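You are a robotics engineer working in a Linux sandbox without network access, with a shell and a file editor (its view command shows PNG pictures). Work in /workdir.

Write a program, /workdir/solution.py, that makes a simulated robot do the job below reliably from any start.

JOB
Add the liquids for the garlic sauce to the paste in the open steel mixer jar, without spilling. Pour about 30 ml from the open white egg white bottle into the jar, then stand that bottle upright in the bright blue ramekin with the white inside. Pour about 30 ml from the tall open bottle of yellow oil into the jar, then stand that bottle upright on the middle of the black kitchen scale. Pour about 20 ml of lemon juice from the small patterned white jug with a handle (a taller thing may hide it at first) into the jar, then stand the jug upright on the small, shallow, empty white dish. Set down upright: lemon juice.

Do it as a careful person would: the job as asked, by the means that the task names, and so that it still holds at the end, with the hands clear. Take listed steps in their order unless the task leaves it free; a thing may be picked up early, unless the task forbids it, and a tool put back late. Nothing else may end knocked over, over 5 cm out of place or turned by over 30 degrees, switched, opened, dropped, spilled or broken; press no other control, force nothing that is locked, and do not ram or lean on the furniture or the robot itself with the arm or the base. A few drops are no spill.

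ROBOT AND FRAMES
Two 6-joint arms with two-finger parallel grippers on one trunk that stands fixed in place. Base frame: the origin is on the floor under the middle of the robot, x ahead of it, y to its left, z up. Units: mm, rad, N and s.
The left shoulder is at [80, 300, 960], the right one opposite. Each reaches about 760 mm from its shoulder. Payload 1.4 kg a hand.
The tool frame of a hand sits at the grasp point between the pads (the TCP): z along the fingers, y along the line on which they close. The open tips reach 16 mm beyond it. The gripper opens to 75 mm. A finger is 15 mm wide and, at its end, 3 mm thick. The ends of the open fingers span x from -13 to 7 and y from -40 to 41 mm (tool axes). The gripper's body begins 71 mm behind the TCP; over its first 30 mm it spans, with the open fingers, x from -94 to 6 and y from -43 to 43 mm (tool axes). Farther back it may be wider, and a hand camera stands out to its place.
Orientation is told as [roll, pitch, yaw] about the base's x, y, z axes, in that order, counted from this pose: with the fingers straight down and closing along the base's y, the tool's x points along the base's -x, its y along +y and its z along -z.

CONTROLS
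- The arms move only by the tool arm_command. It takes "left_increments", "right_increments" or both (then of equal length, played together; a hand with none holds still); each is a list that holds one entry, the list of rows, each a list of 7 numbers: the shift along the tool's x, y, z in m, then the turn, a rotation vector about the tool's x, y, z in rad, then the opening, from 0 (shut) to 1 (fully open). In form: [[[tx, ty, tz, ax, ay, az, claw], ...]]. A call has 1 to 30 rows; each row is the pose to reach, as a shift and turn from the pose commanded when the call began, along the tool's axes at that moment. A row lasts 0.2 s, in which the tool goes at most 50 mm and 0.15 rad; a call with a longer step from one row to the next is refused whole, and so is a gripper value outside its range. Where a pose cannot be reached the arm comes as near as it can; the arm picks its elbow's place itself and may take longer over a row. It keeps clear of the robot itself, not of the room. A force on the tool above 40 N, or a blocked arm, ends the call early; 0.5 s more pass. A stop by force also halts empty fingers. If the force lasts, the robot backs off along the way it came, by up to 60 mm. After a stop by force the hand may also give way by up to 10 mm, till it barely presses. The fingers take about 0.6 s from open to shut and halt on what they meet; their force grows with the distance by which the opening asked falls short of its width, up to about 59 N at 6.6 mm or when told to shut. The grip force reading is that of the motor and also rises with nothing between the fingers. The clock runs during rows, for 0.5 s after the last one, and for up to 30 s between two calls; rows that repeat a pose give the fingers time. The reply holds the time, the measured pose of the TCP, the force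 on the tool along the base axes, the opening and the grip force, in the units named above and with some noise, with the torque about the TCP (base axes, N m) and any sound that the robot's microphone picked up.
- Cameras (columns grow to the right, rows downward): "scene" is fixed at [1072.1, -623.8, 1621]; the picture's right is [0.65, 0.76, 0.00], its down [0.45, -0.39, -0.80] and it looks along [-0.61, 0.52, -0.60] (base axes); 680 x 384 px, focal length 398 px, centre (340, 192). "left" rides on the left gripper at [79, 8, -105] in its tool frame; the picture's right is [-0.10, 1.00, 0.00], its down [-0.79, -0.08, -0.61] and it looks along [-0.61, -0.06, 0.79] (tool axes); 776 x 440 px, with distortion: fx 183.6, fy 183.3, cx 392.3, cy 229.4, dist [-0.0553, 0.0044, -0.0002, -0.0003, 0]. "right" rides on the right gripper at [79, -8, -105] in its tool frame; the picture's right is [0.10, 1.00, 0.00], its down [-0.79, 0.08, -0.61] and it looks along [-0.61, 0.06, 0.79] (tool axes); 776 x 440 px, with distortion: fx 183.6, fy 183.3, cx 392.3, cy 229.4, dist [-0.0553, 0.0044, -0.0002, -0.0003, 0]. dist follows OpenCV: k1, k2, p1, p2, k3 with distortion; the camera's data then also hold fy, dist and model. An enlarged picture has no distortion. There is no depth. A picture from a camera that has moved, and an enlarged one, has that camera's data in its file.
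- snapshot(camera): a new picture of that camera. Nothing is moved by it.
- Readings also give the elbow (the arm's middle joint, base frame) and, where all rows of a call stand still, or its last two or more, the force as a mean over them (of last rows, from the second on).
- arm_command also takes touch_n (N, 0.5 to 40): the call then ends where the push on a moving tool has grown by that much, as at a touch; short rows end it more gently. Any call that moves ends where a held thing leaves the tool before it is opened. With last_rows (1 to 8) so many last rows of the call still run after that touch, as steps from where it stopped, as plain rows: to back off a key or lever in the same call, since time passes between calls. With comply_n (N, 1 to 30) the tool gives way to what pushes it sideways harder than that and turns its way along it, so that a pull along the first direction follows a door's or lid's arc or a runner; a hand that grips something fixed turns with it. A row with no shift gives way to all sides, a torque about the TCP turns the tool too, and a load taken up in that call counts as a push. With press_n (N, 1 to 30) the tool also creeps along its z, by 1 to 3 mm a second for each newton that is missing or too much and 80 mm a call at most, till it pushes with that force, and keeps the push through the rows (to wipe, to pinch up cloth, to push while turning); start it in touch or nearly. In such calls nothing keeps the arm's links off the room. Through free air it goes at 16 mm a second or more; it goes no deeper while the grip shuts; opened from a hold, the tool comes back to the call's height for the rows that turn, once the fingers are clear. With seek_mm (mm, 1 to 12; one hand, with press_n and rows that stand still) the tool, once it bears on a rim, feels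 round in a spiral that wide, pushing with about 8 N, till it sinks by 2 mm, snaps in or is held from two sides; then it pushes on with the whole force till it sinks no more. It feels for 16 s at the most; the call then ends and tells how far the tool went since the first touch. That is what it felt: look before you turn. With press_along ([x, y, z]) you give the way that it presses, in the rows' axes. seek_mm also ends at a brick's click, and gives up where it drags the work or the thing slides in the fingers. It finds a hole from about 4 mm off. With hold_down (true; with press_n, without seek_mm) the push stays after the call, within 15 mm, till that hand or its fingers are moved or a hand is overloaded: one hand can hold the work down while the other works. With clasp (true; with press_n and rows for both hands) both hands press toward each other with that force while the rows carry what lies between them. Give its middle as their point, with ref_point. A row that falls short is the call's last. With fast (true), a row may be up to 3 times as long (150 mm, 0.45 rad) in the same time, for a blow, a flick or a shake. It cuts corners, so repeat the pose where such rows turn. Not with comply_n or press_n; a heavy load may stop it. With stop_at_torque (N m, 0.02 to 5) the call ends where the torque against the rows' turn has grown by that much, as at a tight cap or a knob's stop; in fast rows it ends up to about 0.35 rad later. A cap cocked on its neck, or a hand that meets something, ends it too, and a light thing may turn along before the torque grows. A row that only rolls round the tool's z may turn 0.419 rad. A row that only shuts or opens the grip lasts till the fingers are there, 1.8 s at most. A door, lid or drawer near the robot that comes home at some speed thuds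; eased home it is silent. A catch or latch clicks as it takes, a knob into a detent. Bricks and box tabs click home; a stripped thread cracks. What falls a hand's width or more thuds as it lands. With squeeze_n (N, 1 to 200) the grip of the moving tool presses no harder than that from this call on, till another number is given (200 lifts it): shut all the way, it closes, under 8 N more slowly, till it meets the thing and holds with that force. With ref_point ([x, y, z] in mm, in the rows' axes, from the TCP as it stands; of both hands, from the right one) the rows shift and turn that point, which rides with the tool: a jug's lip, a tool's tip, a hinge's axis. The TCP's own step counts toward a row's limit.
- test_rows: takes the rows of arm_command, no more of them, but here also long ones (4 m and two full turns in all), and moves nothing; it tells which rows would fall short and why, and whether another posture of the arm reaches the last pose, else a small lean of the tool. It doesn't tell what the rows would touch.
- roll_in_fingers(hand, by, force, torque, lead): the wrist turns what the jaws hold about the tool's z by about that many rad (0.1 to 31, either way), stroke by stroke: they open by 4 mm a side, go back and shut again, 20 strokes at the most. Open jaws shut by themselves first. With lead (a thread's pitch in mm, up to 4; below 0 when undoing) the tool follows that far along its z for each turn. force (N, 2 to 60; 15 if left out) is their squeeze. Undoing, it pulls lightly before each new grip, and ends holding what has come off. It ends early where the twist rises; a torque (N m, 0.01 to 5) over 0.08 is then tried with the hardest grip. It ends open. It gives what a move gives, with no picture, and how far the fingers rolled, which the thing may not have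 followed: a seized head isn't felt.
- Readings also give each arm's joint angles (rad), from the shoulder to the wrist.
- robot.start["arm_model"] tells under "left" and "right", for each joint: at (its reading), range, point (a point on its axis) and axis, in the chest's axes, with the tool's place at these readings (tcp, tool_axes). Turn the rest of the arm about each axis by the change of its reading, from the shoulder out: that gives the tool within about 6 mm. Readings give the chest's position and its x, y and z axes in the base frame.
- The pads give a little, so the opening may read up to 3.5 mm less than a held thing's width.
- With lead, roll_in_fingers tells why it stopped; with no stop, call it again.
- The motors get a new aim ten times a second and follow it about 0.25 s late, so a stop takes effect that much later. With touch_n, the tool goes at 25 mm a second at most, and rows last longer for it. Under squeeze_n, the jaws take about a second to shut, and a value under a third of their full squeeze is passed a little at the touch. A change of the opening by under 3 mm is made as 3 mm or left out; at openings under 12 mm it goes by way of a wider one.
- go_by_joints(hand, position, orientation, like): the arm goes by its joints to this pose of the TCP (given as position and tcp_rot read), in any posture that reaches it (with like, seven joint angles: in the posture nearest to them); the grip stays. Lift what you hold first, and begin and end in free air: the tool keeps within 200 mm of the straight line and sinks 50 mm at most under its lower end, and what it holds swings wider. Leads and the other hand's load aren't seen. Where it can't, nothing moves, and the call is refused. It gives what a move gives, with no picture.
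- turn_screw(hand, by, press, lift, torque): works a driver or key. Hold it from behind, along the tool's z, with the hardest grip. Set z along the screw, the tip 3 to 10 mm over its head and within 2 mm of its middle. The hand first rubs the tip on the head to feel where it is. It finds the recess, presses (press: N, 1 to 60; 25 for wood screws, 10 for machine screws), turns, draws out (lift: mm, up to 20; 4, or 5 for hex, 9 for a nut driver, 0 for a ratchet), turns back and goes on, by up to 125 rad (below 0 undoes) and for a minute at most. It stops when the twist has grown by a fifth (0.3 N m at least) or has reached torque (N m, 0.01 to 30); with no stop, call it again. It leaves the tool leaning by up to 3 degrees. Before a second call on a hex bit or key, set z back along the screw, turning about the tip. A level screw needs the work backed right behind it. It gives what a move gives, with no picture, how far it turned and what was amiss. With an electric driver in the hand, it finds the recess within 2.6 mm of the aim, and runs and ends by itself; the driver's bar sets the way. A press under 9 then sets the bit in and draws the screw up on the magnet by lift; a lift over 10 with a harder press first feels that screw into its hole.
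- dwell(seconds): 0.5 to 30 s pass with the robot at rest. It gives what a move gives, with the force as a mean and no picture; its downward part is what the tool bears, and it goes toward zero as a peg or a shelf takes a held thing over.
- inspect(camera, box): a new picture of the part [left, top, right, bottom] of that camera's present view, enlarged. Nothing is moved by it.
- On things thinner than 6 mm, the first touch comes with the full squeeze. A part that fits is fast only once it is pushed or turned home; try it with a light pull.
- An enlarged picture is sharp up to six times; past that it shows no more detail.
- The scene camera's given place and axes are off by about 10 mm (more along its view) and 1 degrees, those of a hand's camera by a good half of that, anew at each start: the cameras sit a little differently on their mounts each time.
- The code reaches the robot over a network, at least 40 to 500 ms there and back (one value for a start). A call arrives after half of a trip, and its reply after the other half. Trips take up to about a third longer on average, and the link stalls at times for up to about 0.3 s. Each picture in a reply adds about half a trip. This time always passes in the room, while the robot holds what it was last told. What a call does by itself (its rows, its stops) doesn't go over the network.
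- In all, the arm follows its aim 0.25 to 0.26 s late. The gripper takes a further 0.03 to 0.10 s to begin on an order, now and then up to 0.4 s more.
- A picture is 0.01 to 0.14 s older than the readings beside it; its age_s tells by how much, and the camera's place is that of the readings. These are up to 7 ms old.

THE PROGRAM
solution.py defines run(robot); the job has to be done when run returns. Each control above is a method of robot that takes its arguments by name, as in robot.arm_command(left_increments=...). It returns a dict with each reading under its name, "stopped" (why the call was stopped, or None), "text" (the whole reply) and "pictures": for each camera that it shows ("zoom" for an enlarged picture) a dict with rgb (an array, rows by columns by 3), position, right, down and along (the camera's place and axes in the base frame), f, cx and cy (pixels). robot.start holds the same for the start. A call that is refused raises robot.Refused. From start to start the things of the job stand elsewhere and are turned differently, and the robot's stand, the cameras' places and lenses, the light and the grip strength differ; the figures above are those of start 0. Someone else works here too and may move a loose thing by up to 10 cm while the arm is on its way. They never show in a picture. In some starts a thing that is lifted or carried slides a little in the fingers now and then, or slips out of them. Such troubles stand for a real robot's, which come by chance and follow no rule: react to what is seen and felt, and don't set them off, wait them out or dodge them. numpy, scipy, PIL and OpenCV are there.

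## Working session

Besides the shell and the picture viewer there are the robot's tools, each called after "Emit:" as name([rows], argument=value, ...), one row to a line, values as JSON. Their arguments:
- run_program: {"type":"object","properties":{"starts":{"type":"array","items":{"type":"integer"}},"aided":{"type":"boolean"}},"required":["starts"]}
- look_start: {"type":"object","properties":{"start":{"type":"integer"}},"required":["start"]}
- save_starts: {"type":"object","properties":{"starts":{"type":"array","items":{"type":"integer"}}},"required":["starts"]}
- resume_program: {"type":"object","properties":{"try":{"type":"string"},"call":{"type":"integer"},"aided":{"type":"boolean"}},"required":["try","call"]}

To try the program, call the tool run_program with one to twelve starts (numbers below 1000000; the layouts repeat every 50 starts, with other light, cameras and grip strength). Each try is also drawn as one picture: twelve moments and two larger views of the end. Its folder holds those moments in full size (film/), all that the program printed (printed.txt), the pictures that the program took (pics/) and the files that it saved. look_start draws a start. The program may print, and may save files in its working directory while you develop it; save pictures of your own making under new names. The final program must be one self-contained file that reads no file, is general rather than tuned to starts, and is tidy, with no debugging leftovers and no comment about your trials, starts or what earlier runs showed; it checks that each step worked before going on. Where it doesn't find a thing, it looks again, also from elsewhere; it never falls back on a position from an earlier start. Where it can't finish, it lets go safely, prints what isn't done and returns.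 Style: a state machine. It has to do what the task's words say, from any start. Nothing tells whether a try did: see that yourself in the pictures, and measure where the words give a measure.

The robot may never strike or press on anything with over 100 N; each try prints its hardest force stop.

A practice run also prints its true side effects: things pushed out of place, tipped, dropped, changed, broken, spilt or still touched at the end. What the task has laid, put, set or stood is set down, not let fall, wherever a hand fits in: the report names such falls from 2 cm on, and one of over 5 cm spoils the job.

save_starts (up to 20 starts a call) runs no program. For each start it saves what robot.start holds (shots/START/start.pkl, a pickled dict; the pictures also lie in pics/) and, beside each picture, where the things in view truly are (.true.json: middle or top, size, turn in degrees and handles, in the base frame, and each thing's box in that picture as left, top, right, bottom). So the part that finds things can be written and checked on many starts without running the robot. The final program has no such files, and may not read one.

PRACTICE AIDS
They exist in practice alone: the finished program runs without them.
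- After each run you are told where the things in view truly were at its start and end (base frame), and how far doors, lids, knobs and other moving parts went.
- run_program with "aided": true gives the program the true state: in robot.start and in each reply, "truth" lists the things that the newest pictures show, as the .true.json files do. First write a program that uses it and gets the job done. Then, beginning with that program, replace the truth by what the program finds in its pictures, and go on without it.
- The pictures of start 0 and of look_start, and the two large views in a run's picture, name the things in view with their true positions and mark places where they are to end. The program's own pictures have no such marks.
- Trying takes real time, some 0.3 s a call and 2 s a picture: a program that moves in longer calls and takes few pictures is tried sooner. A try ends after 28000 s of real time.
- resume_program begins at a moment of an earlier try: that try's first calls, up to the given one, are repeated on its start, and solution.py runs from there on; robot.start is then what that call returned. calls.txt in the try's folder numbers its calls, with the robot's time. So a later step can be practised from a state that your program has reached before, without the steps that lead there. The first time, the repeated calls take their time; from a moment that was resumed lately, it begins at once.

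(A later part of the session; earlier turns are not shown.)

```bash
cd /workdir; ls; ls src dev; wc -l src/*
```

```text
__pycache__
cache
dev
final_v1.py
pics
runs
shots
solution.py
src
src_ctx11
src_ctx12a
src_ctx5
src_ctx8
src_ctx9
start0
dev:
__pycache__
build.py
cal.pkl
cal2.pkl
cal3.pkl
calls.py
data.py
ed.py
expt.py
fcalls.py
final.py
fpours.py
harness.py
heft.py
kin.py
manh.pkl
mont.py
replay.py
rig.py
run014.py
script.py
shifty.py
sol.py
t_blobs.py
t_cal.py
t_cal2.py
t_cal3.py
t_cal4.py
t_cal5.py
t_cmd.py
t_col.py
t_count.py
t_dose.py
t_end.py
t_fake.py
t_feat.py
t_feat2.py
t_fing.py
t_fing2.py
t_fit.py
t_fit4.py
t_fitdose.py
t_fitdose2.py
t_fitdose3.py
t_gauge.py
t_gauge0.py
t_grip.py
t_heft.py
t_held.py
t_heldstats.py
t_lift.py
t_log.py
t_loop.py
t_m.py
t_manh.py
t_map.py
t_moved.py
t_oilall.py
t_oilgrip.py
t_oilset.py
t_oilshow.py
t_plan.py
t_pour.py
t_prof.py
t_prof2.py
t_push.py
t_rect.py
t_reg.py
t_reg2.py
t_res.py
t_route.py
t_rows.py
t_sag.py
t_search.py
t_show.py
t_sides.py
t_slide.py
t_slips.py
t_survey.py
t_tilt.py
t_v.py
t_views.py
t_watch.py
t_z.py
util.py
views.py
weigh.py
weighed.py
wshow.py

src:
10_geometry.py
20_shapes.py
25_robot_shape.py
30_vision.py
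35_search.py
40_world.py
50_rig.py
60_plan.py
70_pour.py
80_job.py
   166 src/10_geometry.py
   140 src/20_shapes.py
    35 src/25_robot_shape.py
   240 src/30_vision.py
    92 src/35_search.py
   193 src/40_world.py
   179 src/50_rig.py
   306 src/60_plan.py
   186 src/70_pour.py
   498 src/80_job.py
  2035 total
```

```bash
cd /workdir; cat src/70_pour.py
```

```text
# ---------------------------------------------------------------- measuring the dose

PITCH = 0.3     # mm for each pixel of the gauge


def thin(image):
    """What is narrow in a picture: steps and broad shades are taken out."""
    return image - median_filter(image, size=(1, 27))


class Gauge:
    """Measures the stream in enlarged pictures of the jar's mouth, against a picture taken before it ran."""

    def __init__(self, view, jar, lip, liquid):
        self.view, self.lip, self.liquid, self.side = view, lip, liquid, unit(np.cross(lip - view.eye, Z))
        rim = jar[:3, 3] + Z * SHAPES['jar'].height
        mouth, edge = (self.on_plane(rim + circle(radius, 0)) for radius in (62, 82))
        falls = np.arange(edge[:, 1].min(), edge[:, 1].max(), PITCH)
        self.corner = np.array([-120 * PITCH, falls[0]])
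        self.cells = np.dstack(np.meshgrid(np.arange(240.0), np.arange(len(falls))))
        points = lip + (self.corner[0] + PITCH * self.cells[..., :1]) * self.side - falls[:, None, None] * Z
        self.pixels = view.pixels(points).astype(np.float32)
        self.free = ((self.pixels > 12) & (self.pixels < view.size - 13)).all(-1)
        self.mouth = self.covered([mouth], 0) & (np.abs(self.cells[..., 0] - 120) < 80)
        self.drift, self.sharp = np.zeros(2), 0.0
        self.dry = remap(view.tones[..., 0], self.pixels)
        self.thin = thin(self.dry)

    def on_plane(self, points):
        """Where points show on the upright plane through the lip, as (to the side, down)."""
        normal, rays = np.cross(self.side, Z), points - self.view.eye
        met = self.view.eye - self.lip + rays * ((self.lip - self.view.eye) @ normal / (rays @ normal))[:, None]
        return np.c_[met @ self.side, -met[:, 2]]

    def covered(self, outlines, margin):
        mask = np.zeros(self.cells.shape[:2], np.uint8)
        for outline in outlines:
            hull = cv2.convexHull(np.clip((outline - self.corner) / PITCH, -5000, 5000).astype(np.int32))
            cv2.fillConvexPoly(mask, hull, 1)
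            cv2.polylines(mask, [hull], True, 1, 1 + int(2 * margin / PITCH))
        return mask > 0

    def aligned(self, view):
        """A picture's tones, laid over the dry ones, as the watching hand creeps."""
        def detail(image):
            return blurred(image, 2) - cv2.blur(image, (41, 41))

        dry = detail(self.dry)
        around = cv2.copyMakeBorder(detail(remap(view.tones[..., 0], self.pixels)), *[40] * 4, cv2.BORDER_CONSTANT)
        likeness = cv2.matchTemplate(around, dry * self.free, cv2.TM_CCORR)
        self.drift = np.array(cv2.minMaxLoc(likeness)[3]) - 40.0
        slopes = np.dstack(np.gradient(dry)[::-1])[self.free]
        for _ in range(5):
            latest = remap(view.tones, remap(self.pixels, self.cells + self.drift))
            error = (detail(latest[..., 0]) - dry)[self.free]
            weighted = slopes.T / (1 + (error / 0.03) ** 2)
            self.drift -= np.linalg.solve(weighted @ slopes + 1e-4 * np.eye(2), weighted @ error)
        if np.median(np.abs(error)) > 0.95 * np.median(np.abs(dry[self.free])):
            raise Failed('the jar no longer looks as it did')
        return latest

    def wet(self, latest, clear):
        """Where liquid falls. It is thin and sharp, unlike the reflections in the steel, and new in each picture."""
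        change = thin(latest[..., 0]) - self.thin
        fine, coarse = (cv2.GaussianBlur(change, (0, 0), sigma, sigmaY=self.liquid.smear / PITCH) for sigma in (0.7, 2.2))
        before, self.sharp = self.sharp, fine - coarse
        clue = np.abs(self.sharp) > max(0.048, 12 * np.median(np.abs(self.sharp[clear])))
        patches = cv2.connectedComponents(cv2.dilate(clue.astype(np.uint8), np.ones((7, 11), np.uint8)))[1]
        renewed, whole = (np.bincount(patches.ravel(), part.ravel() ** 2) for part in (self.sharp - before, self.sharp))
        wet = (np.abs(fine) > 0.35 * cv2.dilate(np.abs(fine), np.ones((5, 15), np.uint8))) & clear & (patches > 0)
        wet = wet & (renewed > 0.35 * whole)[patches]
        return cv2.morphologyEx(wet.astype(np.uint8), cv2.MORPH_CLOSE, np.ones((1, 7), np.uint8))

    def oily(self, latest, clear):
        """How much oil each cell holds. It is yellow; its single drops are pale and hold far less than its dark clumps."""
        narrow = thin(latest[..., 0])
        light, yellow, behind = blurred(narrow - self.thin, 0.7), blurred(thin(latest[..., 2]), 0.7), latest[..., 0] - narrow
        clear = clear & (cv2.erode(behind, np.ones((9, 9), np.uint8)) > np.median(behind[clear]) - 0.6)
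        grain = np.median(np.abs(yellow[clear]))
        clue = clear & (yellow - 0.5 * np.clip(light, -0.1, 0) > max(0.08, 13 * grain)) & (yellow > 6 * grain)
        near = clear & (cv2.dilate(clue.astype(np.uint8), np.ones((5, 5), np.uint8)) > 0)
        wet = near & (yellow > 0.45 * cv2.dilate(yellow, np.ones((9, 9), np.uint8)))
        self.light, self.yellow = blurred(light * near, 2.5) / (blurred(near * 1.0, 2.5) + 1e-6), yellow  # dev
        return wet * np.where(blurred(light * near, 2.5) < 0, 1, 0.02)

    def past(self, parts):
        """The cells that these parts leave free, and in how many rows the stream would show there."""
        free = self.free & ~self.covered([self.on_plane(part) for part in parts], 8)
        return free, np.count_nonzero((free & self.mouth)[:, 100:140].all(1))

    def width(self, view, parts):
        """A measure of the stream's width, or None if its way can't be seen. parts: what stands in the view."""
        self.free, rows = self.past(parts)
        self.rows = rows  # dev
        if rows < 25:
            return None
        wet = (self.oily if self.liquid is OIL else self.wet)(self.aligned(view), self.free & self.mouth)
        self.shown = None, wet  # dev
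        return np.sqrt(wet.sum(1) * PITCH).sum() / (rows + 15)


class Watch:
    """A camera, trained on the jar's mouth. seen_at: where that camera has the jar."""

    def __init__(self, rig, way, wide, seen_at):
        self.rig, self.way, self.wide = rig, way, wide
        self.offset = seen_at[:3, 3] - way.jar.pose[:3, 3]
        self.box = wide.pixels(seen_at[:3, 3] + circle(92, way.jar.shape.height))
        tilt = way.vessel.steepest - 14
        self.gauge = Gauge(rig.enlarged(wide, self.box), seen_at, way.lip_at(way.tool(tilt)) + self.offset, way.vessel.liquid)
        self.rows = self.gauge.past(self.parts(way.tool(tilt)) + self.parts(way.space.arm.tool))[1]

    def parts(self, T):
        """The working hand and its vessel with the tool at T, where this camera has them."""
        arm = self.way.space.arm
        parts = hand_parts(arm.hand, arm.width) + [apply(arm.in_hand, part) for part in arm.held.shape.parts]
        return [apply(T, part) + self.offset for part in parts]

    def width(self):
        """The stream's width in a new picture, if that shows its way, and the picture's age."""
        view, parts = self.rig.enlarged(self.wide, self.box), self.parts(self.way.space.arm.tool)
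        self.last = view, parts  # dev
        return self.gauge.width(view, parts), view.age


def capacity(shape, vessel, tilts):
    """How many ml a vessel keeps at these tilts."""
    z = np.arange(3, shape.height, 0.5)
    radius = shape.radius_at(z) - vessel.wall
    edge = np.clip((vessel.lip[0] - 2.5 - np.outer(1 / np.tan(tilts * DEG), shape.height - z)) / radius, -1, 1)
    return (radius ** 2 * (np.arccos(edge) - edge * np.sqrt(1 - edge ** 2))).sum(1) * 0.5 / 1000


class Dose:
    """Reckons what has run out, weighing guesses at the filling, at how early it drips and at the gauge's scale."""

    def __init__(self, shape, vessel, now, tilt):
        self.liquid, self.time = vessel.liquid, now
        self.tilts = np.arange(100, 30, -0.25)
        self.keeps = self.liquid.bulk * capacity(shape, vessel, self.tilts)
        filling, early, scale = np.ix_(np.linspace(-5, 4, 600), np.linspace(0, 1, 5), np.linspace(-2, 2, 7))
        self.filling, self.early = self.liquid.filling * (1 + 0.2 * filling), self.liquid.early * early
        self.scale = self.liquid.width * np.exp(self.liquid.doubt * scale)
        self.poured = self.flow = 0 * filling * early
        self.belief = self.poured - 5 * np.log1p(filling ** 2 / 9) - 0.5 * scale ** 2
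        self.history = [(now, tilt)]

    def run_until(self, now):
        now = max(now, self.time)
        times = np.linspace(self.time, now, 2 + int((now - self.time) / 0.1))
        for tilt in np.interp(times[1:] - self.liquid.delay, *np.array(self.history).T):
            over = self.filling - self.poured - np.interp(-tilt, -self.tilts, self.keeps)
            drops = self.liquid.drip * np.clip((over + self.early) / 2, 0, 1) * np.exp(-self.poured / 5.5)
            self.flow = np.maximum(over, 0) / self.liquid.lag + drops
            self.poured = self.poured + self.flow * (times[1] - times[0])
        self.time = now

    def see(self, width):
        """Weigh in a measured width. Drops may be missed, and now and then something else is taken for one."""
        noticed = 0.02 + 0.93 * (1 - np.exp(-self.flow / self.liquid.faint))
        if width < 0.009:
            self.belief = self.belief + np.log(1 - noticed)
        else:
            error = np.log(width / (self.scale * (self.flow + 0.08) ** self.liquid.growth)) / 0.45
            self.belief = self.belief + np.log(noticed) - 3 * np.log1p(error ** 2 / 5)

    def weights(self):
        weights = np.exp(self.belief - self.belief.max()).sum(2, keepdims=True)
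        return weights / weights.sum()

    def mean(self, values):
        return float((self.weights() * values).sum())

    def time_to(self, amount):
        """How long it takes at the present tilt till this much has run out."""
        share = (amount - self.mean(self.poured)) / (self.mean(self.flow) * self.liquid.lag + 0.01)
        return -self.liquid.lag * math.log(max(1 - share, 0.01))

    def tilt_for(self, over):
        """The tilt at which this many ml stand over the lip, if the vessel is as full as it well may be."""
        left = (self.filling - self.poured).ravel()
        order = np.argsort(left)
        most = np.interp(0.985, np.cumsum(self.weights().ravel()[order]), left[order])
        return np.interp(most - over, self.keeps, self.tilts)
```

```bash
cd /workdir; sed -n 1,260p src/80_job.py
```

```text
# ---------------------------------------------------------------- the job

# The postures from which either hand looks over the counter; it rests in the first lookout.
RISEN = (-0.04, -0.14, 1.51, 1.39, 1.56, -0.04)
LOOKOUTS = [(-0.28, -0.04, 1.12, 1.43, 1.28, -0.40), (0.28, -0.59, 2.05, 0.37, 1.59, -1.48), (0.61, 0.33, 0.58, 1.45, 2.13, 0.49)]
OUTPOSTS = [(-0.17, 0.36, 1.11, 0.46, 1.13, -1.42), (0.28, 0.16, 1.45, 0.23, 1.62, 1.56), (-0.24, 0.62, 0.9, 0.28, 0.34, -1.76)]
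SEARCH_ORDER = ('jar', 'oil', 'egg', 'ramekin', 'scale', 'dish', 'jug')
PATIENCE = 14       # mishaps before the job is given up


def surroundings(middle, radius):
    return middle + np.vstack([circle(radius, z, radius) for z in (0, 150)])


def upright(T):
    return pose(rot(Z, azimuth(T[:3, 0])), T[:3, 3])


class Job:
    """A state machine: each state is a method that returns the next one. A state that fails leads to recover."""

    def __init__(self, robot):
        self.rig = Rig(robot)
        self.world, self.things = self.rig.world, self.rig.world.things
        self.first_view = self.rig.view(robot.start['pictures']['scene'], 'scene')
        self.errands = {name: ['pour', 'place'] for name in VESSELS}
        self.poured = dict.fromkeys(VESSELS, 0.0)
        self.mishaps, self.tilt, self.watched_from = 0, 0.0, []
        self.arm = self.rig.arms['left']
        self.thing = self.vessel = self.goal = None
        self.grip = self.origin = self.first_seen = self.stand = None
        self.way = self.watch = self.dose = None
        self.looks, self.look_time = 0, 0.0
        self.note = self.world.note  # dev

    def run(self):
        state = self.survey
        while state:
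            self.enter(state)  # dev
            try:
                state = state()
            except Exception as trouble:    # whatever it is, a vessel must not stay tipped
                self.trace()  # dev
                print('%s: %s' % (state.__name__.replace('_', ' '), trouble))
                self.mishaps += 1
                state = self.recover if self.mishaps < PATIENCE + 5 else None
        undone = ['%s the %s' % (step, VESSELS[name].label) for name, errand in self.errands.items() for step in errand]
        print('Not done: ' + ', '.join(undone) if undone else 'All three liquids are poured and their vessels stand in place.')

    def enter(self, state):  # dev
        pass  # dev

    def trace(self):  # dev
        pass  # dev

    def record(self, *what):  # dev
        pass  # dev

    @property
    def errand(self):
        return self.errands[self.thing.name]

    @property
    def wanted(self):
        return self.vessel.liquid.dose - self.poured[self.thing.name]

    @property
    def play(self):
        """How far the held vessel may be off in the fingers. The jug's outline does not tell its lean."""
        return IN_FINGERS * np.repeat([1, 0.2 if self.thing.shape.tubes else 1], 3)

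    # ------------------------------------------------------------ looking

    def scene_view(self, middle, radius=170):
        self.first_view.pose = self.world.calibration.camera(self.first_view)
        return self.rig.enlarged(self.first_view, self.first_view.pixels(surroundings(middle, radius)))

    def scene_views(self):
        return [self.scene_view(np.array([560, y, COUNTER])) for y in (230, 0, -230)]

    def hand_views(self, arm, y):
        """A wide picture from a hand, and an enlarged one of the counter about this y."""
        wide = self.rig.picture(arm.hand)
        self.world.calibration.take_bearings(wide)
        worktop = WORKTOP[12:-12:6, ::6].reshape(-1, 3)
        ahead = worktop[(np.abs(worktop[:, 1] - y) < 190) & wide.shows(worktop)]
        if not len(ahead):
            return [wide]
        middle = np.clip(np.median(wide.pixels(ahead), 0), [190, 108], wide.size - [191, 109])
        return [wide, self.rig.enlarged(wide, middle + [[-190, -108], [190, 108]])]

    def views_of(self, thing):
        return [self.scene_view(thing.pose[:3, 3])] + [self.rig.picture(hand) for hand in SIDE]

    def look_over(self):
        """Bring the places of the things that are still to be used up to date."""
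        views = self.scene_views() + [self.rig.picture(hand) for hand in SIDE]
        finished = [self.things[name] for done, errand in self.errands.items() if not errand for name in (done, VESSELS[done].goal)]
        for thing in self.world.others(self.arm.held, *finished):
            self.world.stays(thing, views)

    def sight(self, thing, view=None, spread=NEARBY):
        """Take a standing thing's place from the working hand's camera. Fails if it has gone."""
        match = self.world.spot(thing, view or self.rig.picture(self.arm.hand), spread)
        self.note('sight', thing.name, match.score, match.seen, difference(match.pose, thing.pose) / [1, 1, 1, DEG, DEG, DEG])
        if match.score > SURE and match.seen > 0.25:
            thing.pose = upright(match.pose)
            return match
        before = thing.pose
        if not self.world.stays(thing, self.views_of(thing)):
            if thing.pose is before:
                thing.pose = None
            raise Failed('the %s is not where it was' % thing.name)
        return None

    def sight_held(self, view=None):
        """Follow a slide of the vessel in the fingers, by what has changed in their camera since it was gripped."""
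        arm, thing, view = self.arm, self.thing, view or self.rig.picture(self.arm.hand)
        self.world.screen([view], thing)
        expected, downhill = arm.tool @ self.first_seen, unit(arm.tool[2, 1] * arm.tool[:3, 1] - Z)
        still = fit(view, thing.shape, expected, 0.1 * IN_FINGERS, 4)
        slid = max((fit(view, thing.shape, shift(slide * downhill) @ expected, self.play, 14) for slide in (0, 13, 26, 39)),
                   key=lambda match: match.score * match.seen)
        self.note('held', still.score, slid.score, slid.seen, difference(slid.pose, expected) / [1, 1, 1, DEG, DEG, DEG], arm.weight, arm.width)
        if slid.seen > 0.5 and slid.score > max(0.45, still.score + 0.12):
            thing.pose = slid.pose @ inv(expected) @ thing.pose
            self.first_seen, arm.in_hand = inv(arm.tool) @ slid.pose, inv(arm.tool) @ thing.pose
            self.note('SLID', inv(arm.in_hand)[:3, 3])

    def watch_from(self, wide, close=None):
        """Train the camera of a wide view on the jar, as it shows there or in a closer view."""
        jar = self.things['jar']
        match = self.world.spot(jar, close or wide)
        if match.score < SURE:
            self.sight(jar)
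        watch = Watch(self.rig, self.way, wide, match.pose if match.score > LIKELY else jar.pose)
        self.note('watch', wide.camera, watch.rows, match.score, match.seen, difference(match.pose, jar.pose) / [1, 1, 1, DEG, DEG, DEG])
        return watch

    def hold_is_safe(self):
        tool = inv(self.arm.in_hand)
        return tool[2, 3] < self.vessel.highest_grip and np.hypot(*tool[:2, 3]) < 19

    def check_hold(self, view=None):
        self.sight_held(view)
        if not self.hold_is_safe():
            raise Failed('the %s has slid in the fingers' % self.vessel.label)

    def is_seated(self, view):
        """Whether the vessel stands upright on the middle of its goal, or None if this view finds no fault but is unclear."""
        self.thing.pose = self.stand
        match = self.sight(self.thing, view, IN_FINGERS)
        self.sight(self.goal, view)
        off = self.thing.pose[:3, 3] - seat_of(self.goal)
        self.note('seated', off, lean(match.pose) / DEG if match else None)
        if np.hypot(*off[:2]) > 16 or off[2] > 12:
            return False
        return match and lean(match.pose) < 9 * DEG

    # ------------------------------------------------------------ moving

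    def space(self, arm, *but):
        return Space(self.rig, arm, but, arm.held, arm.in_hand, arm.width)

    def travel(self, arm, goal, toward=None):
        """Go round what stands in the way; near the end, look now and then whether the thing ahead is still there."""
        space = self.space(arm)
        if space.room(arm.tool[None])[0] < 4:
            steps = [shift(up * Z + draw * inward(arm, arm.tool)) @ arm.tool for up, draw in ((30, 0), (20, 25), (0, 35))]
            self.rig.move(arm, [max(steps, key=lambda T: space.room(T[None])[0])], SLOW)
        route = space.route(arm.tool, goal)
        if route is None:
            raise Failed('no free way for the %s hand' % arm.hand)
        path = densely([arm.tool, *route])
        left = np.cumsum(np.linalg.norm(np.diff(path[::-1, :3, 3], axis=0), axis=1))[::-1]
        stops = [np.count_nonzero(left > rest) for rest in (180, 80) if toward and left[0] > rest + 40]
        for k, leg in enumerate(np.split(path[1:], stops)):
            if k:
                self.sight(toward)
            self.rig.move(arm, list(leg), SLOW if arm.held else BRISK)

    def rest(self, arm):
        if np.abs(arm.q - LOOKOUTS[0]).max() > 0.1:
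            self.travel(arm, self.world.calibration.tool(arm.hand, LOOKOUTS[0]))

    def tip(self, tilt):
        start, self.tilt = min(self.tilt, lean(self.thing.pose) / DEG), max(tilt, self.tilt)
        self.rig.move(self.arm, self.way.tools(np.linspace(start, tilt, 2 + int(abs(tilt - start) / 12))[1:]))
        self.tilt = tilt

    def tip_by(self, step, pace):
        poses, self.tilt = self.way.tools([self.tilt, self.tilt + step]), self.tilt + step
        self.rig.nudge(self.arm, *poses, pace)

    def lower(self, rim):
        """Stand the held vessel down, past a rim of this height, and take its weight off the arm."""
        rig, arm = self.rig, self.arm
        T = self.stand @ inv(arm.in_hand)
        rig.settle(arm, raised(T, rim + 6))
        rig.move(arm, [raised(T, 6)], SLOW)
        if arm.tool[2, 3] < T[2, 3] + 16:
            rig.settle(arm, raised(T, 6))
            self.note('over', difference(arm.tool, T) / [1, 1, 1, DEG, DEG, DEG])
            rig.move(arm, [T], SLOW)
            arm.bias = np.zeros(6)
            rig.move(arm, [raised(T, -3)], SLOW, 0.0)
        self.note('down', difference(arm.tool, T) / [1, 1, 1, DEG, DEG, DEG], arm.bias / DEG)
        if arm.tool[2, 3] > T[2, 3] + 11:
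            arm.bias = np.zeros(6)
            rig.move(arm, [raised(arm.tool, 20)], SLOW, self.vessel.weight)
            raise Failed('the %s did not come down' % self.vessel.label)

    def let_go(self):
        """Open the fingers and draw them away from the vessel."""
        arm = self.arm
        arm.held, arm.weight, arm.bias = None, 0.0, np.zeros(6)
        self.rig.grip(arm, FULL_OPENING)
        space, T = self.space(arm, self.thing), arm.tool
        ways = [drawn_back(T, 70), raised(drawn_back(T, 60), 25), raised(drawn_back(T, 45), 45)]
        self.rig.move(arm, [max(ways, key=lambda way: min(space.room(between(T, way)[4:]).min(), 10))], STEADY)

    # ------------------------------------------------------------ states: finding

    def survey(self):
        """Look over the counter from both hands, calibrate, and find the things."""
        arms, calibration = self.rig.arms.values(), self.world.calibration
        self.rig.move_all({arm: [raised(arm.tool, max(0, 990 - arm.tool[2, 3])), forward(arm.hand, RISEN)] for arm in arms})
        calibration.take_bearings(self.first_view)
        views = [self.first_view]
        for k, posture in enumerate(LOOKOUTS):
            self.rig.move_all({arm: arm.swing_to(posture) for arm in arms})
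            views += [view for arm in arms for view in self.hand_views(arm, 130 * SIDE[arm.hand])]
            views += self.scene_views() if k == 0 else []
        self.rig.move_all({arm: arm.swing_to(LOOKOUTS[0]) for arm in arms})
        calibration.adjust(views, [])
        for name in SEARCH_ORDER:
            if self.world.find(self.things[name], views, blur=2 if len(self.world.others()) < 3 else 1):
                calibration.adjust(views, self.world.others())
        for thing in self.world.others():
            self.world.refine(thing, views)
        calibration.adjust(views, self.world.others())
        return self.choose if len(self.world.others()) == len(self.things) else self.search

    def search(self):
        """Look from elsewhere for the things whose place is not known."""
        views = self.scene_views()
        for posture, arm in itertools.product(OUTPOSTS + LOOKOUTS, self.rig.arms.values()):
            missing = [self.things[name] for name in SEARCH_ORDER if self.things[name].pose is None]
            T = self.world.calibration.tool(arm.hand, posture)
            if missing and not arm.held and self.space(arm).room(T[None])[0] > 15:
                self.travel(arm, T)
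                views = views[:3] + views[3:][-6:] + self.hand_views(arm, 180 * SIDE[arm.hand])
                self.rest(arm)
                for thing in missing:
                    if self.world.find(thing, views, least=0.45):
                        self.world.refine(thing, views)
        if self.lacking():
            self.mishaps += PATIENCE // 3
            raise Failed('not found: ' + ', '.join(self.lacking()))
        return self.choose
```

```bash
cd /workdir; sed -n 260,500p src/80_job.py
```

```text
        return self.choose

    def lacking(self):
        """The things that the next errand needs and whose place is not known."""
        needed = next(([name, VESSELS[name].goal, 'jar'] for name, errand in self.errands.items() if errand), [])
        return [name for name in needed if self.things[name].pose is None]

    def choose(self):
        """Go on with the vessel in hand, or take up the next errand."""
        name = next((name for name, errand in self.errands.items() if errand), None)
        if name is None or self.mishaps > PATIENCE:
            return self.put_back if self.arm.held else self.withdraw
        self.thing, self.vessel, self.goal = self.things[name], VESSELS[name], self.things[VESSELS[name].goal]
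        if self.lacking():
            return self.search
        if self.arm.held:
            return self.carry_to_jar if 'pour' in self.errand else self.carry_to_goal
        return self.approach

    # ------------------------------------------------------------ states: picking up

    def approach(self):
        rig, thing = self.rig, self.thing
        for arm in rig.arms.values():
            self.rest(arm)
        self.look_over()
        side = thing.pose[1, 3] + self.goal.pose[1, 3]
        best = -np.inf, None, None
        for arm in sorted(rig.arms.values(), key=lambda arm: -side * SIDE[arm.hand]):
            if best[0] < -25:
                merit, *grip = best_grip(rig, arm, thing, self.errand)
                best = max(best, (merit, arm, grip), key=lambda option: option[0])
        if best[1] is None:
            raise Failed('no way to grip the %s' % self.vessel.label)
        _, self.arm, self.grip = best
        self.note('grip', best[0], self.arm.hand, self.grip[0] / DEG, *self.grip[1:])
        self.travel(self.arm, drawn_back(grip_pose(thing, *self.grip), STANDOFF), thing)
        return self.reach_in

    def reach_in(self):
        """Bring the open fingers round the vessel. They turn the jug's handle out of their way as they go."""
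        rig, arm, thing, bearing = self.rig, self.arm, self.thing, self.grip[0]
        self.sight(thing)
        rig.settle(arm, drawn_back(grip_pose(thing, *self.grip), 58), 3)
        self.sight(thing)
        T, space = grip_pose(thing, *self.grip), self.space(arm, thing)
        overshoot = next((far for far in np.arange(OVERSHOOT, 5, -6) if space.room((shift(polar(far, bearing)) @ T)[None])[0] > 5), 0)
        turned, push = pushed_handle(thing, bearing, overshoot)
        rig.move(arm, [T, shift(polar(overshoot, bearing)) @ T, T] if push else [T], SLOW)
        thing.pose = turned
        self.sight(thing)
        rig.settle(arm, grip_pose(thing, *self.grip))
        return self.close

    def close(self):
        rig, arm, thing = self.rig, self.arm, self.thing
        rig.grip(arm, 0)
        self.note('closed', arm.width)
        if abs(arm.width - 2 * thing.shape.radius_at(self.grip[1])) > 4.5:
            raise Failed('the fingers did not close on the body of the %s' % self.vessel.label)
        view = rig.picture(arm.hand)
        self.sight(thing, view)
        self.origin, arm.in_hand = thing.pose, inv(arm.tool) @ thing.pose
        arm.in_hand[1, 3] = 0
        arm.held, thing.pose = thing, arm.tool @ arm.in_hand
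        match = self.world.spot(thing, view, self.play, 14)
        self.note('first', match.score, match.seen, difference(match.pose, thing.pose) / [1, 1, 1, DEG, DEG, DEG])
        self.first_seen = inv(arm.tool) @ match.pose if match.score > LIKELY else arm.in_hand
        return self.lift

    def lift(self):
        self.rig.move(self.arm, lift_off(self.arm, self.arm.tool, self.goal), SLOW, self.vessel.weight)
        self.check_hold()
        return self.choose

    # ------------------------------------------------------------ states: pouring

    def carry_to_jar(self):
        rig, arm, watcher, jar = self.rig, self.arm, self.rig.other(self.arm), self.things['jar']
        self.rest(watcher)
        self.look_over()
        merit, self.way = best_pour(self.space(arm), jar)
        if merit < -45:
            self.mishaps += 1
            print('The %s has to be gripped anew to be poured.' % self.vessel.label)
            return self.put_back
        self.note('pour', merit, self.way.bearing / DEG, self.way.nearer, self.way.gap, 'aside', wrap(self.way.spin - azimuth(inv(arm.in_hand)[:3, 2])) / DEG)
        self.travel(arm, self.way.tool(0), jar)
        self.watched_from.append(watching_pose(rig, watcher, self.way, self.watched_from))
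        self.travel(watcher, self.watched_from[-1])
        view = rig.picture(arm.hand)
        self.check_hold(view)
        self.sight(jar, view)
        return self.tip_over

    def tip_over(self):
        """Bring the lip over the jar, short of the tilt at which anything runs, and get the watching camera ready."""
        rig, arm, way, vessel = self.rig, self.arm, self.way, self.vessel
        way.space = self.space(arm)
        self.tip(vessel.dry_tilt)
        self.check_hold()
        way.space = self.space(arm)
        self.tip(vessel.dry_tilt + 3)
        self.watch = self.watch_from(rig.picture(rig.other(arm).hand))
        self.by_hand = self.watch  # dev
        if self.watch.rows < 60:
            from_afar = self.watch_from(self.first_view, self.scene_view(self.things['jar'].pose[:3, 3]))
            self.watch = max(self.watch, from_afar, key=lambda watch: watch.rows)
        self.dose = Dose(self.thing.shape, vessel, rig.time, lean(self.thing.pose) / DEG)
        self.record('ready')  # dev
        return self.pour

    def pour(self):
        """Tip a little further, so that the stream begins or keeps running."""
        rig, dose, liquid = self.rig, self.dose, self.vessel.liquid
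        before = dose.history[-1][1]
        step = dose.tilt_for(min(liquid.head, self.wanted - dose.mean(dose.poured) + liquid.lag)) - before
        self.tip_by(np.clip(step, 0, 3), CREEP)
        dose.history += [(rig.began + 0.25, before), (rig.time - 0.2, lean(self.thing.pose) / DEG)]
        self.looks, self.look_time = 0, min(rig.pause / (self.looks + 0.6), 1.4)
        return self.measure

    def measure(self):
        """Measure the stream, several times at each tilt once it runs, and stop in time for what is still to come."""
        dose, liquid = self.dose, self.vessel.liquid
        width, age = self.watch.width()
        self.looks += 1
        dose.run_until(self.rig.time + (self.looks - 0.4) * self.look_time - age)
        if width is not None:
            dose.see(width)
        elif dose.mean(dose.poured) < 4:
            raise Failed('the stream would be hidden')
        self.record('shot', width)  # dev
        spare = dose.time_to(self.wanted) - (self.look_time + 0.45 + liquid.delay)
        if spare < self.look_time or self.tilt >= self.vessel.steepest:
            time.sleep(np.clip(spare, 0, 2))
            return self.tip_back
        running = dose.mean(dose.flow) > 0.15 and self.looks < min(liquid.looks, 2.5 / self.look_time)
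        ending = spare < 1.6 * self.look_time + 0.9 and self.looks < 12
        return self.measure if running or ending else self.pour

    def tip_back(self):
        """Cut the stream off, let the last drops fall into the jar, and come upright."""
        rig, dose, name = self.rig, self.dose, self.thing.name
        if dose:
            self.dose = None
            self.tip_by(-10, BRISK)
            dose.history += [(rig.began + 0.25, dose.history[-1][1]), (rig.time - 0.2, lean(self.thing.pose) / DEG)]
            dose.run_until(rig.time + 1)
            self.poured[name] += dose.mean(dose.poured)
            self.record('back')  # dev
            rig.grip(self.arm, 0)
        self.tip(0)
        self.note('poured', self.poured[name])
        if self.poured[name] > 0.85 * self.vessel.liquid.dose:
            self.errand.remove('pour')
            self.watched_from.clear()
            return self.choose
        raise Failed('only about %.0f ml have run from the %s' % (self.poured[name], self.vessel.label))

    # ------------------------------------------------------------ states: setting down

    def carry_to_goal(self):
        rig, arm, goal = self.rig, self.arm, self.goal
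        self.rest(rig.other(arm))
        self.look_over()
        self.sight_held()
        self.stand = best_placing(rig, arm, self.thing, arm.in_hand, goal)[1]
        over = raised(self.stand, goal.shape.height + 14) @ inv(arm.in_hand)
        backs = [shift(polar(-back, azimuth(over[:3, 2]))) @ over for back in (65, 40)]
        short = next((T for T in backs if self.space(arm).room_along([T, over]) > 10), over)
        self.travel(arm, short, goal)
        if short is not over:
            self.sight(goal)
            rig.move(arm, [shift(seat_of(goal) - self.stand[:3, 3]) @ over], SLOW)
        return self.set_down

    def set_down(self):
        view = self.rig.picture(self.arm.hand)
        self.sight_held(view)
        self.sight(self.goal, view)
        # The foot swings outward as its weight comes off the soft wrist.
        self.stand = pose(self.stand[:3, :3], seat_of(self.goal) - polar(4, azimuth(self.arm.tool[:3, 2])))
        self.lower(self.goal.shape.height - SEATS[self.goal.name][2])
        return self.release

    def release(self):
        """Let go, and see that the vessel stands upright on its goal. The scene camera settles a doubt."""
        self.thing.pose = self.stand
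        self.let_go()
        if self.is_seated(self.rig.picture(self.arm.hand)) is False and not self.is_seated(self.scene_view(self.stand[:3, 3])):
            raise Failed('the %s does not stand well on the %s' % (self.vessel.label, self.goal.name))
        if 'pour' not in self.errand:
            self.errand.remove('place')
        return self.choose

    def put_back(self):
        """Stand the held vessel down for the time being: where it was taken from if it is still there, else on its goal."""
        arm = self.arm
        self.stand = pose(upright(self.thing.pose)[:3, :3], self.origin[:3, 3])
        if np.linalg.norm(self.thing.pose[:2, 3] - self.origin[:2, 3]) > 45:
            if self.goal.pose is not None:
                return self.carry_to_goal
            self.stand = self.origin
            self.travel(arm, raised(self.stand, 25) @ inv(arm.in_hand))
        self.lower(0)
        self.thing.pose = self.stand
        self.let_go()
        return self.choose

    # ------------------------------------------------------------ states: mishaps and the end

    def recover(self):
        """Get the vessel upright, or the empty hand clear, before anything is tried again."""
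        arm, thing = self.arm, self.thing
        if not self.world.others():
            return self.survey if self.mishaps < 3 else None
        if arm.held and arm.width < thing.shape.radius:
            over_goal = self.goal.pose is not None and np.linalg.norm(thing.place[:2] - self.goal.place[:2]) < 40
            thing.pose = raised(standing(thing.place), over_goal * SEATS[self.goal.name][2])
            self.tilt, self.dose = 0.0, None
            self.let_go()
        elif arm.held:
            if self.tilt:
                return self.tip_back
            self.sight_held()
            return self.choose if self.hold_is_safe() else self.put_back
        elif thing and (thing.pose is None or np.linalg.norm(arm.tool[:2, 3] - thing.pose[:2, 3]) < 50):
            self.let_go()
        self.look_over()
        return self.choose

    def withdraw(self):
        for arm in self.rig.arms.values():
            self.rest(arm)


def run(robot):
    Job(robot).run()
```

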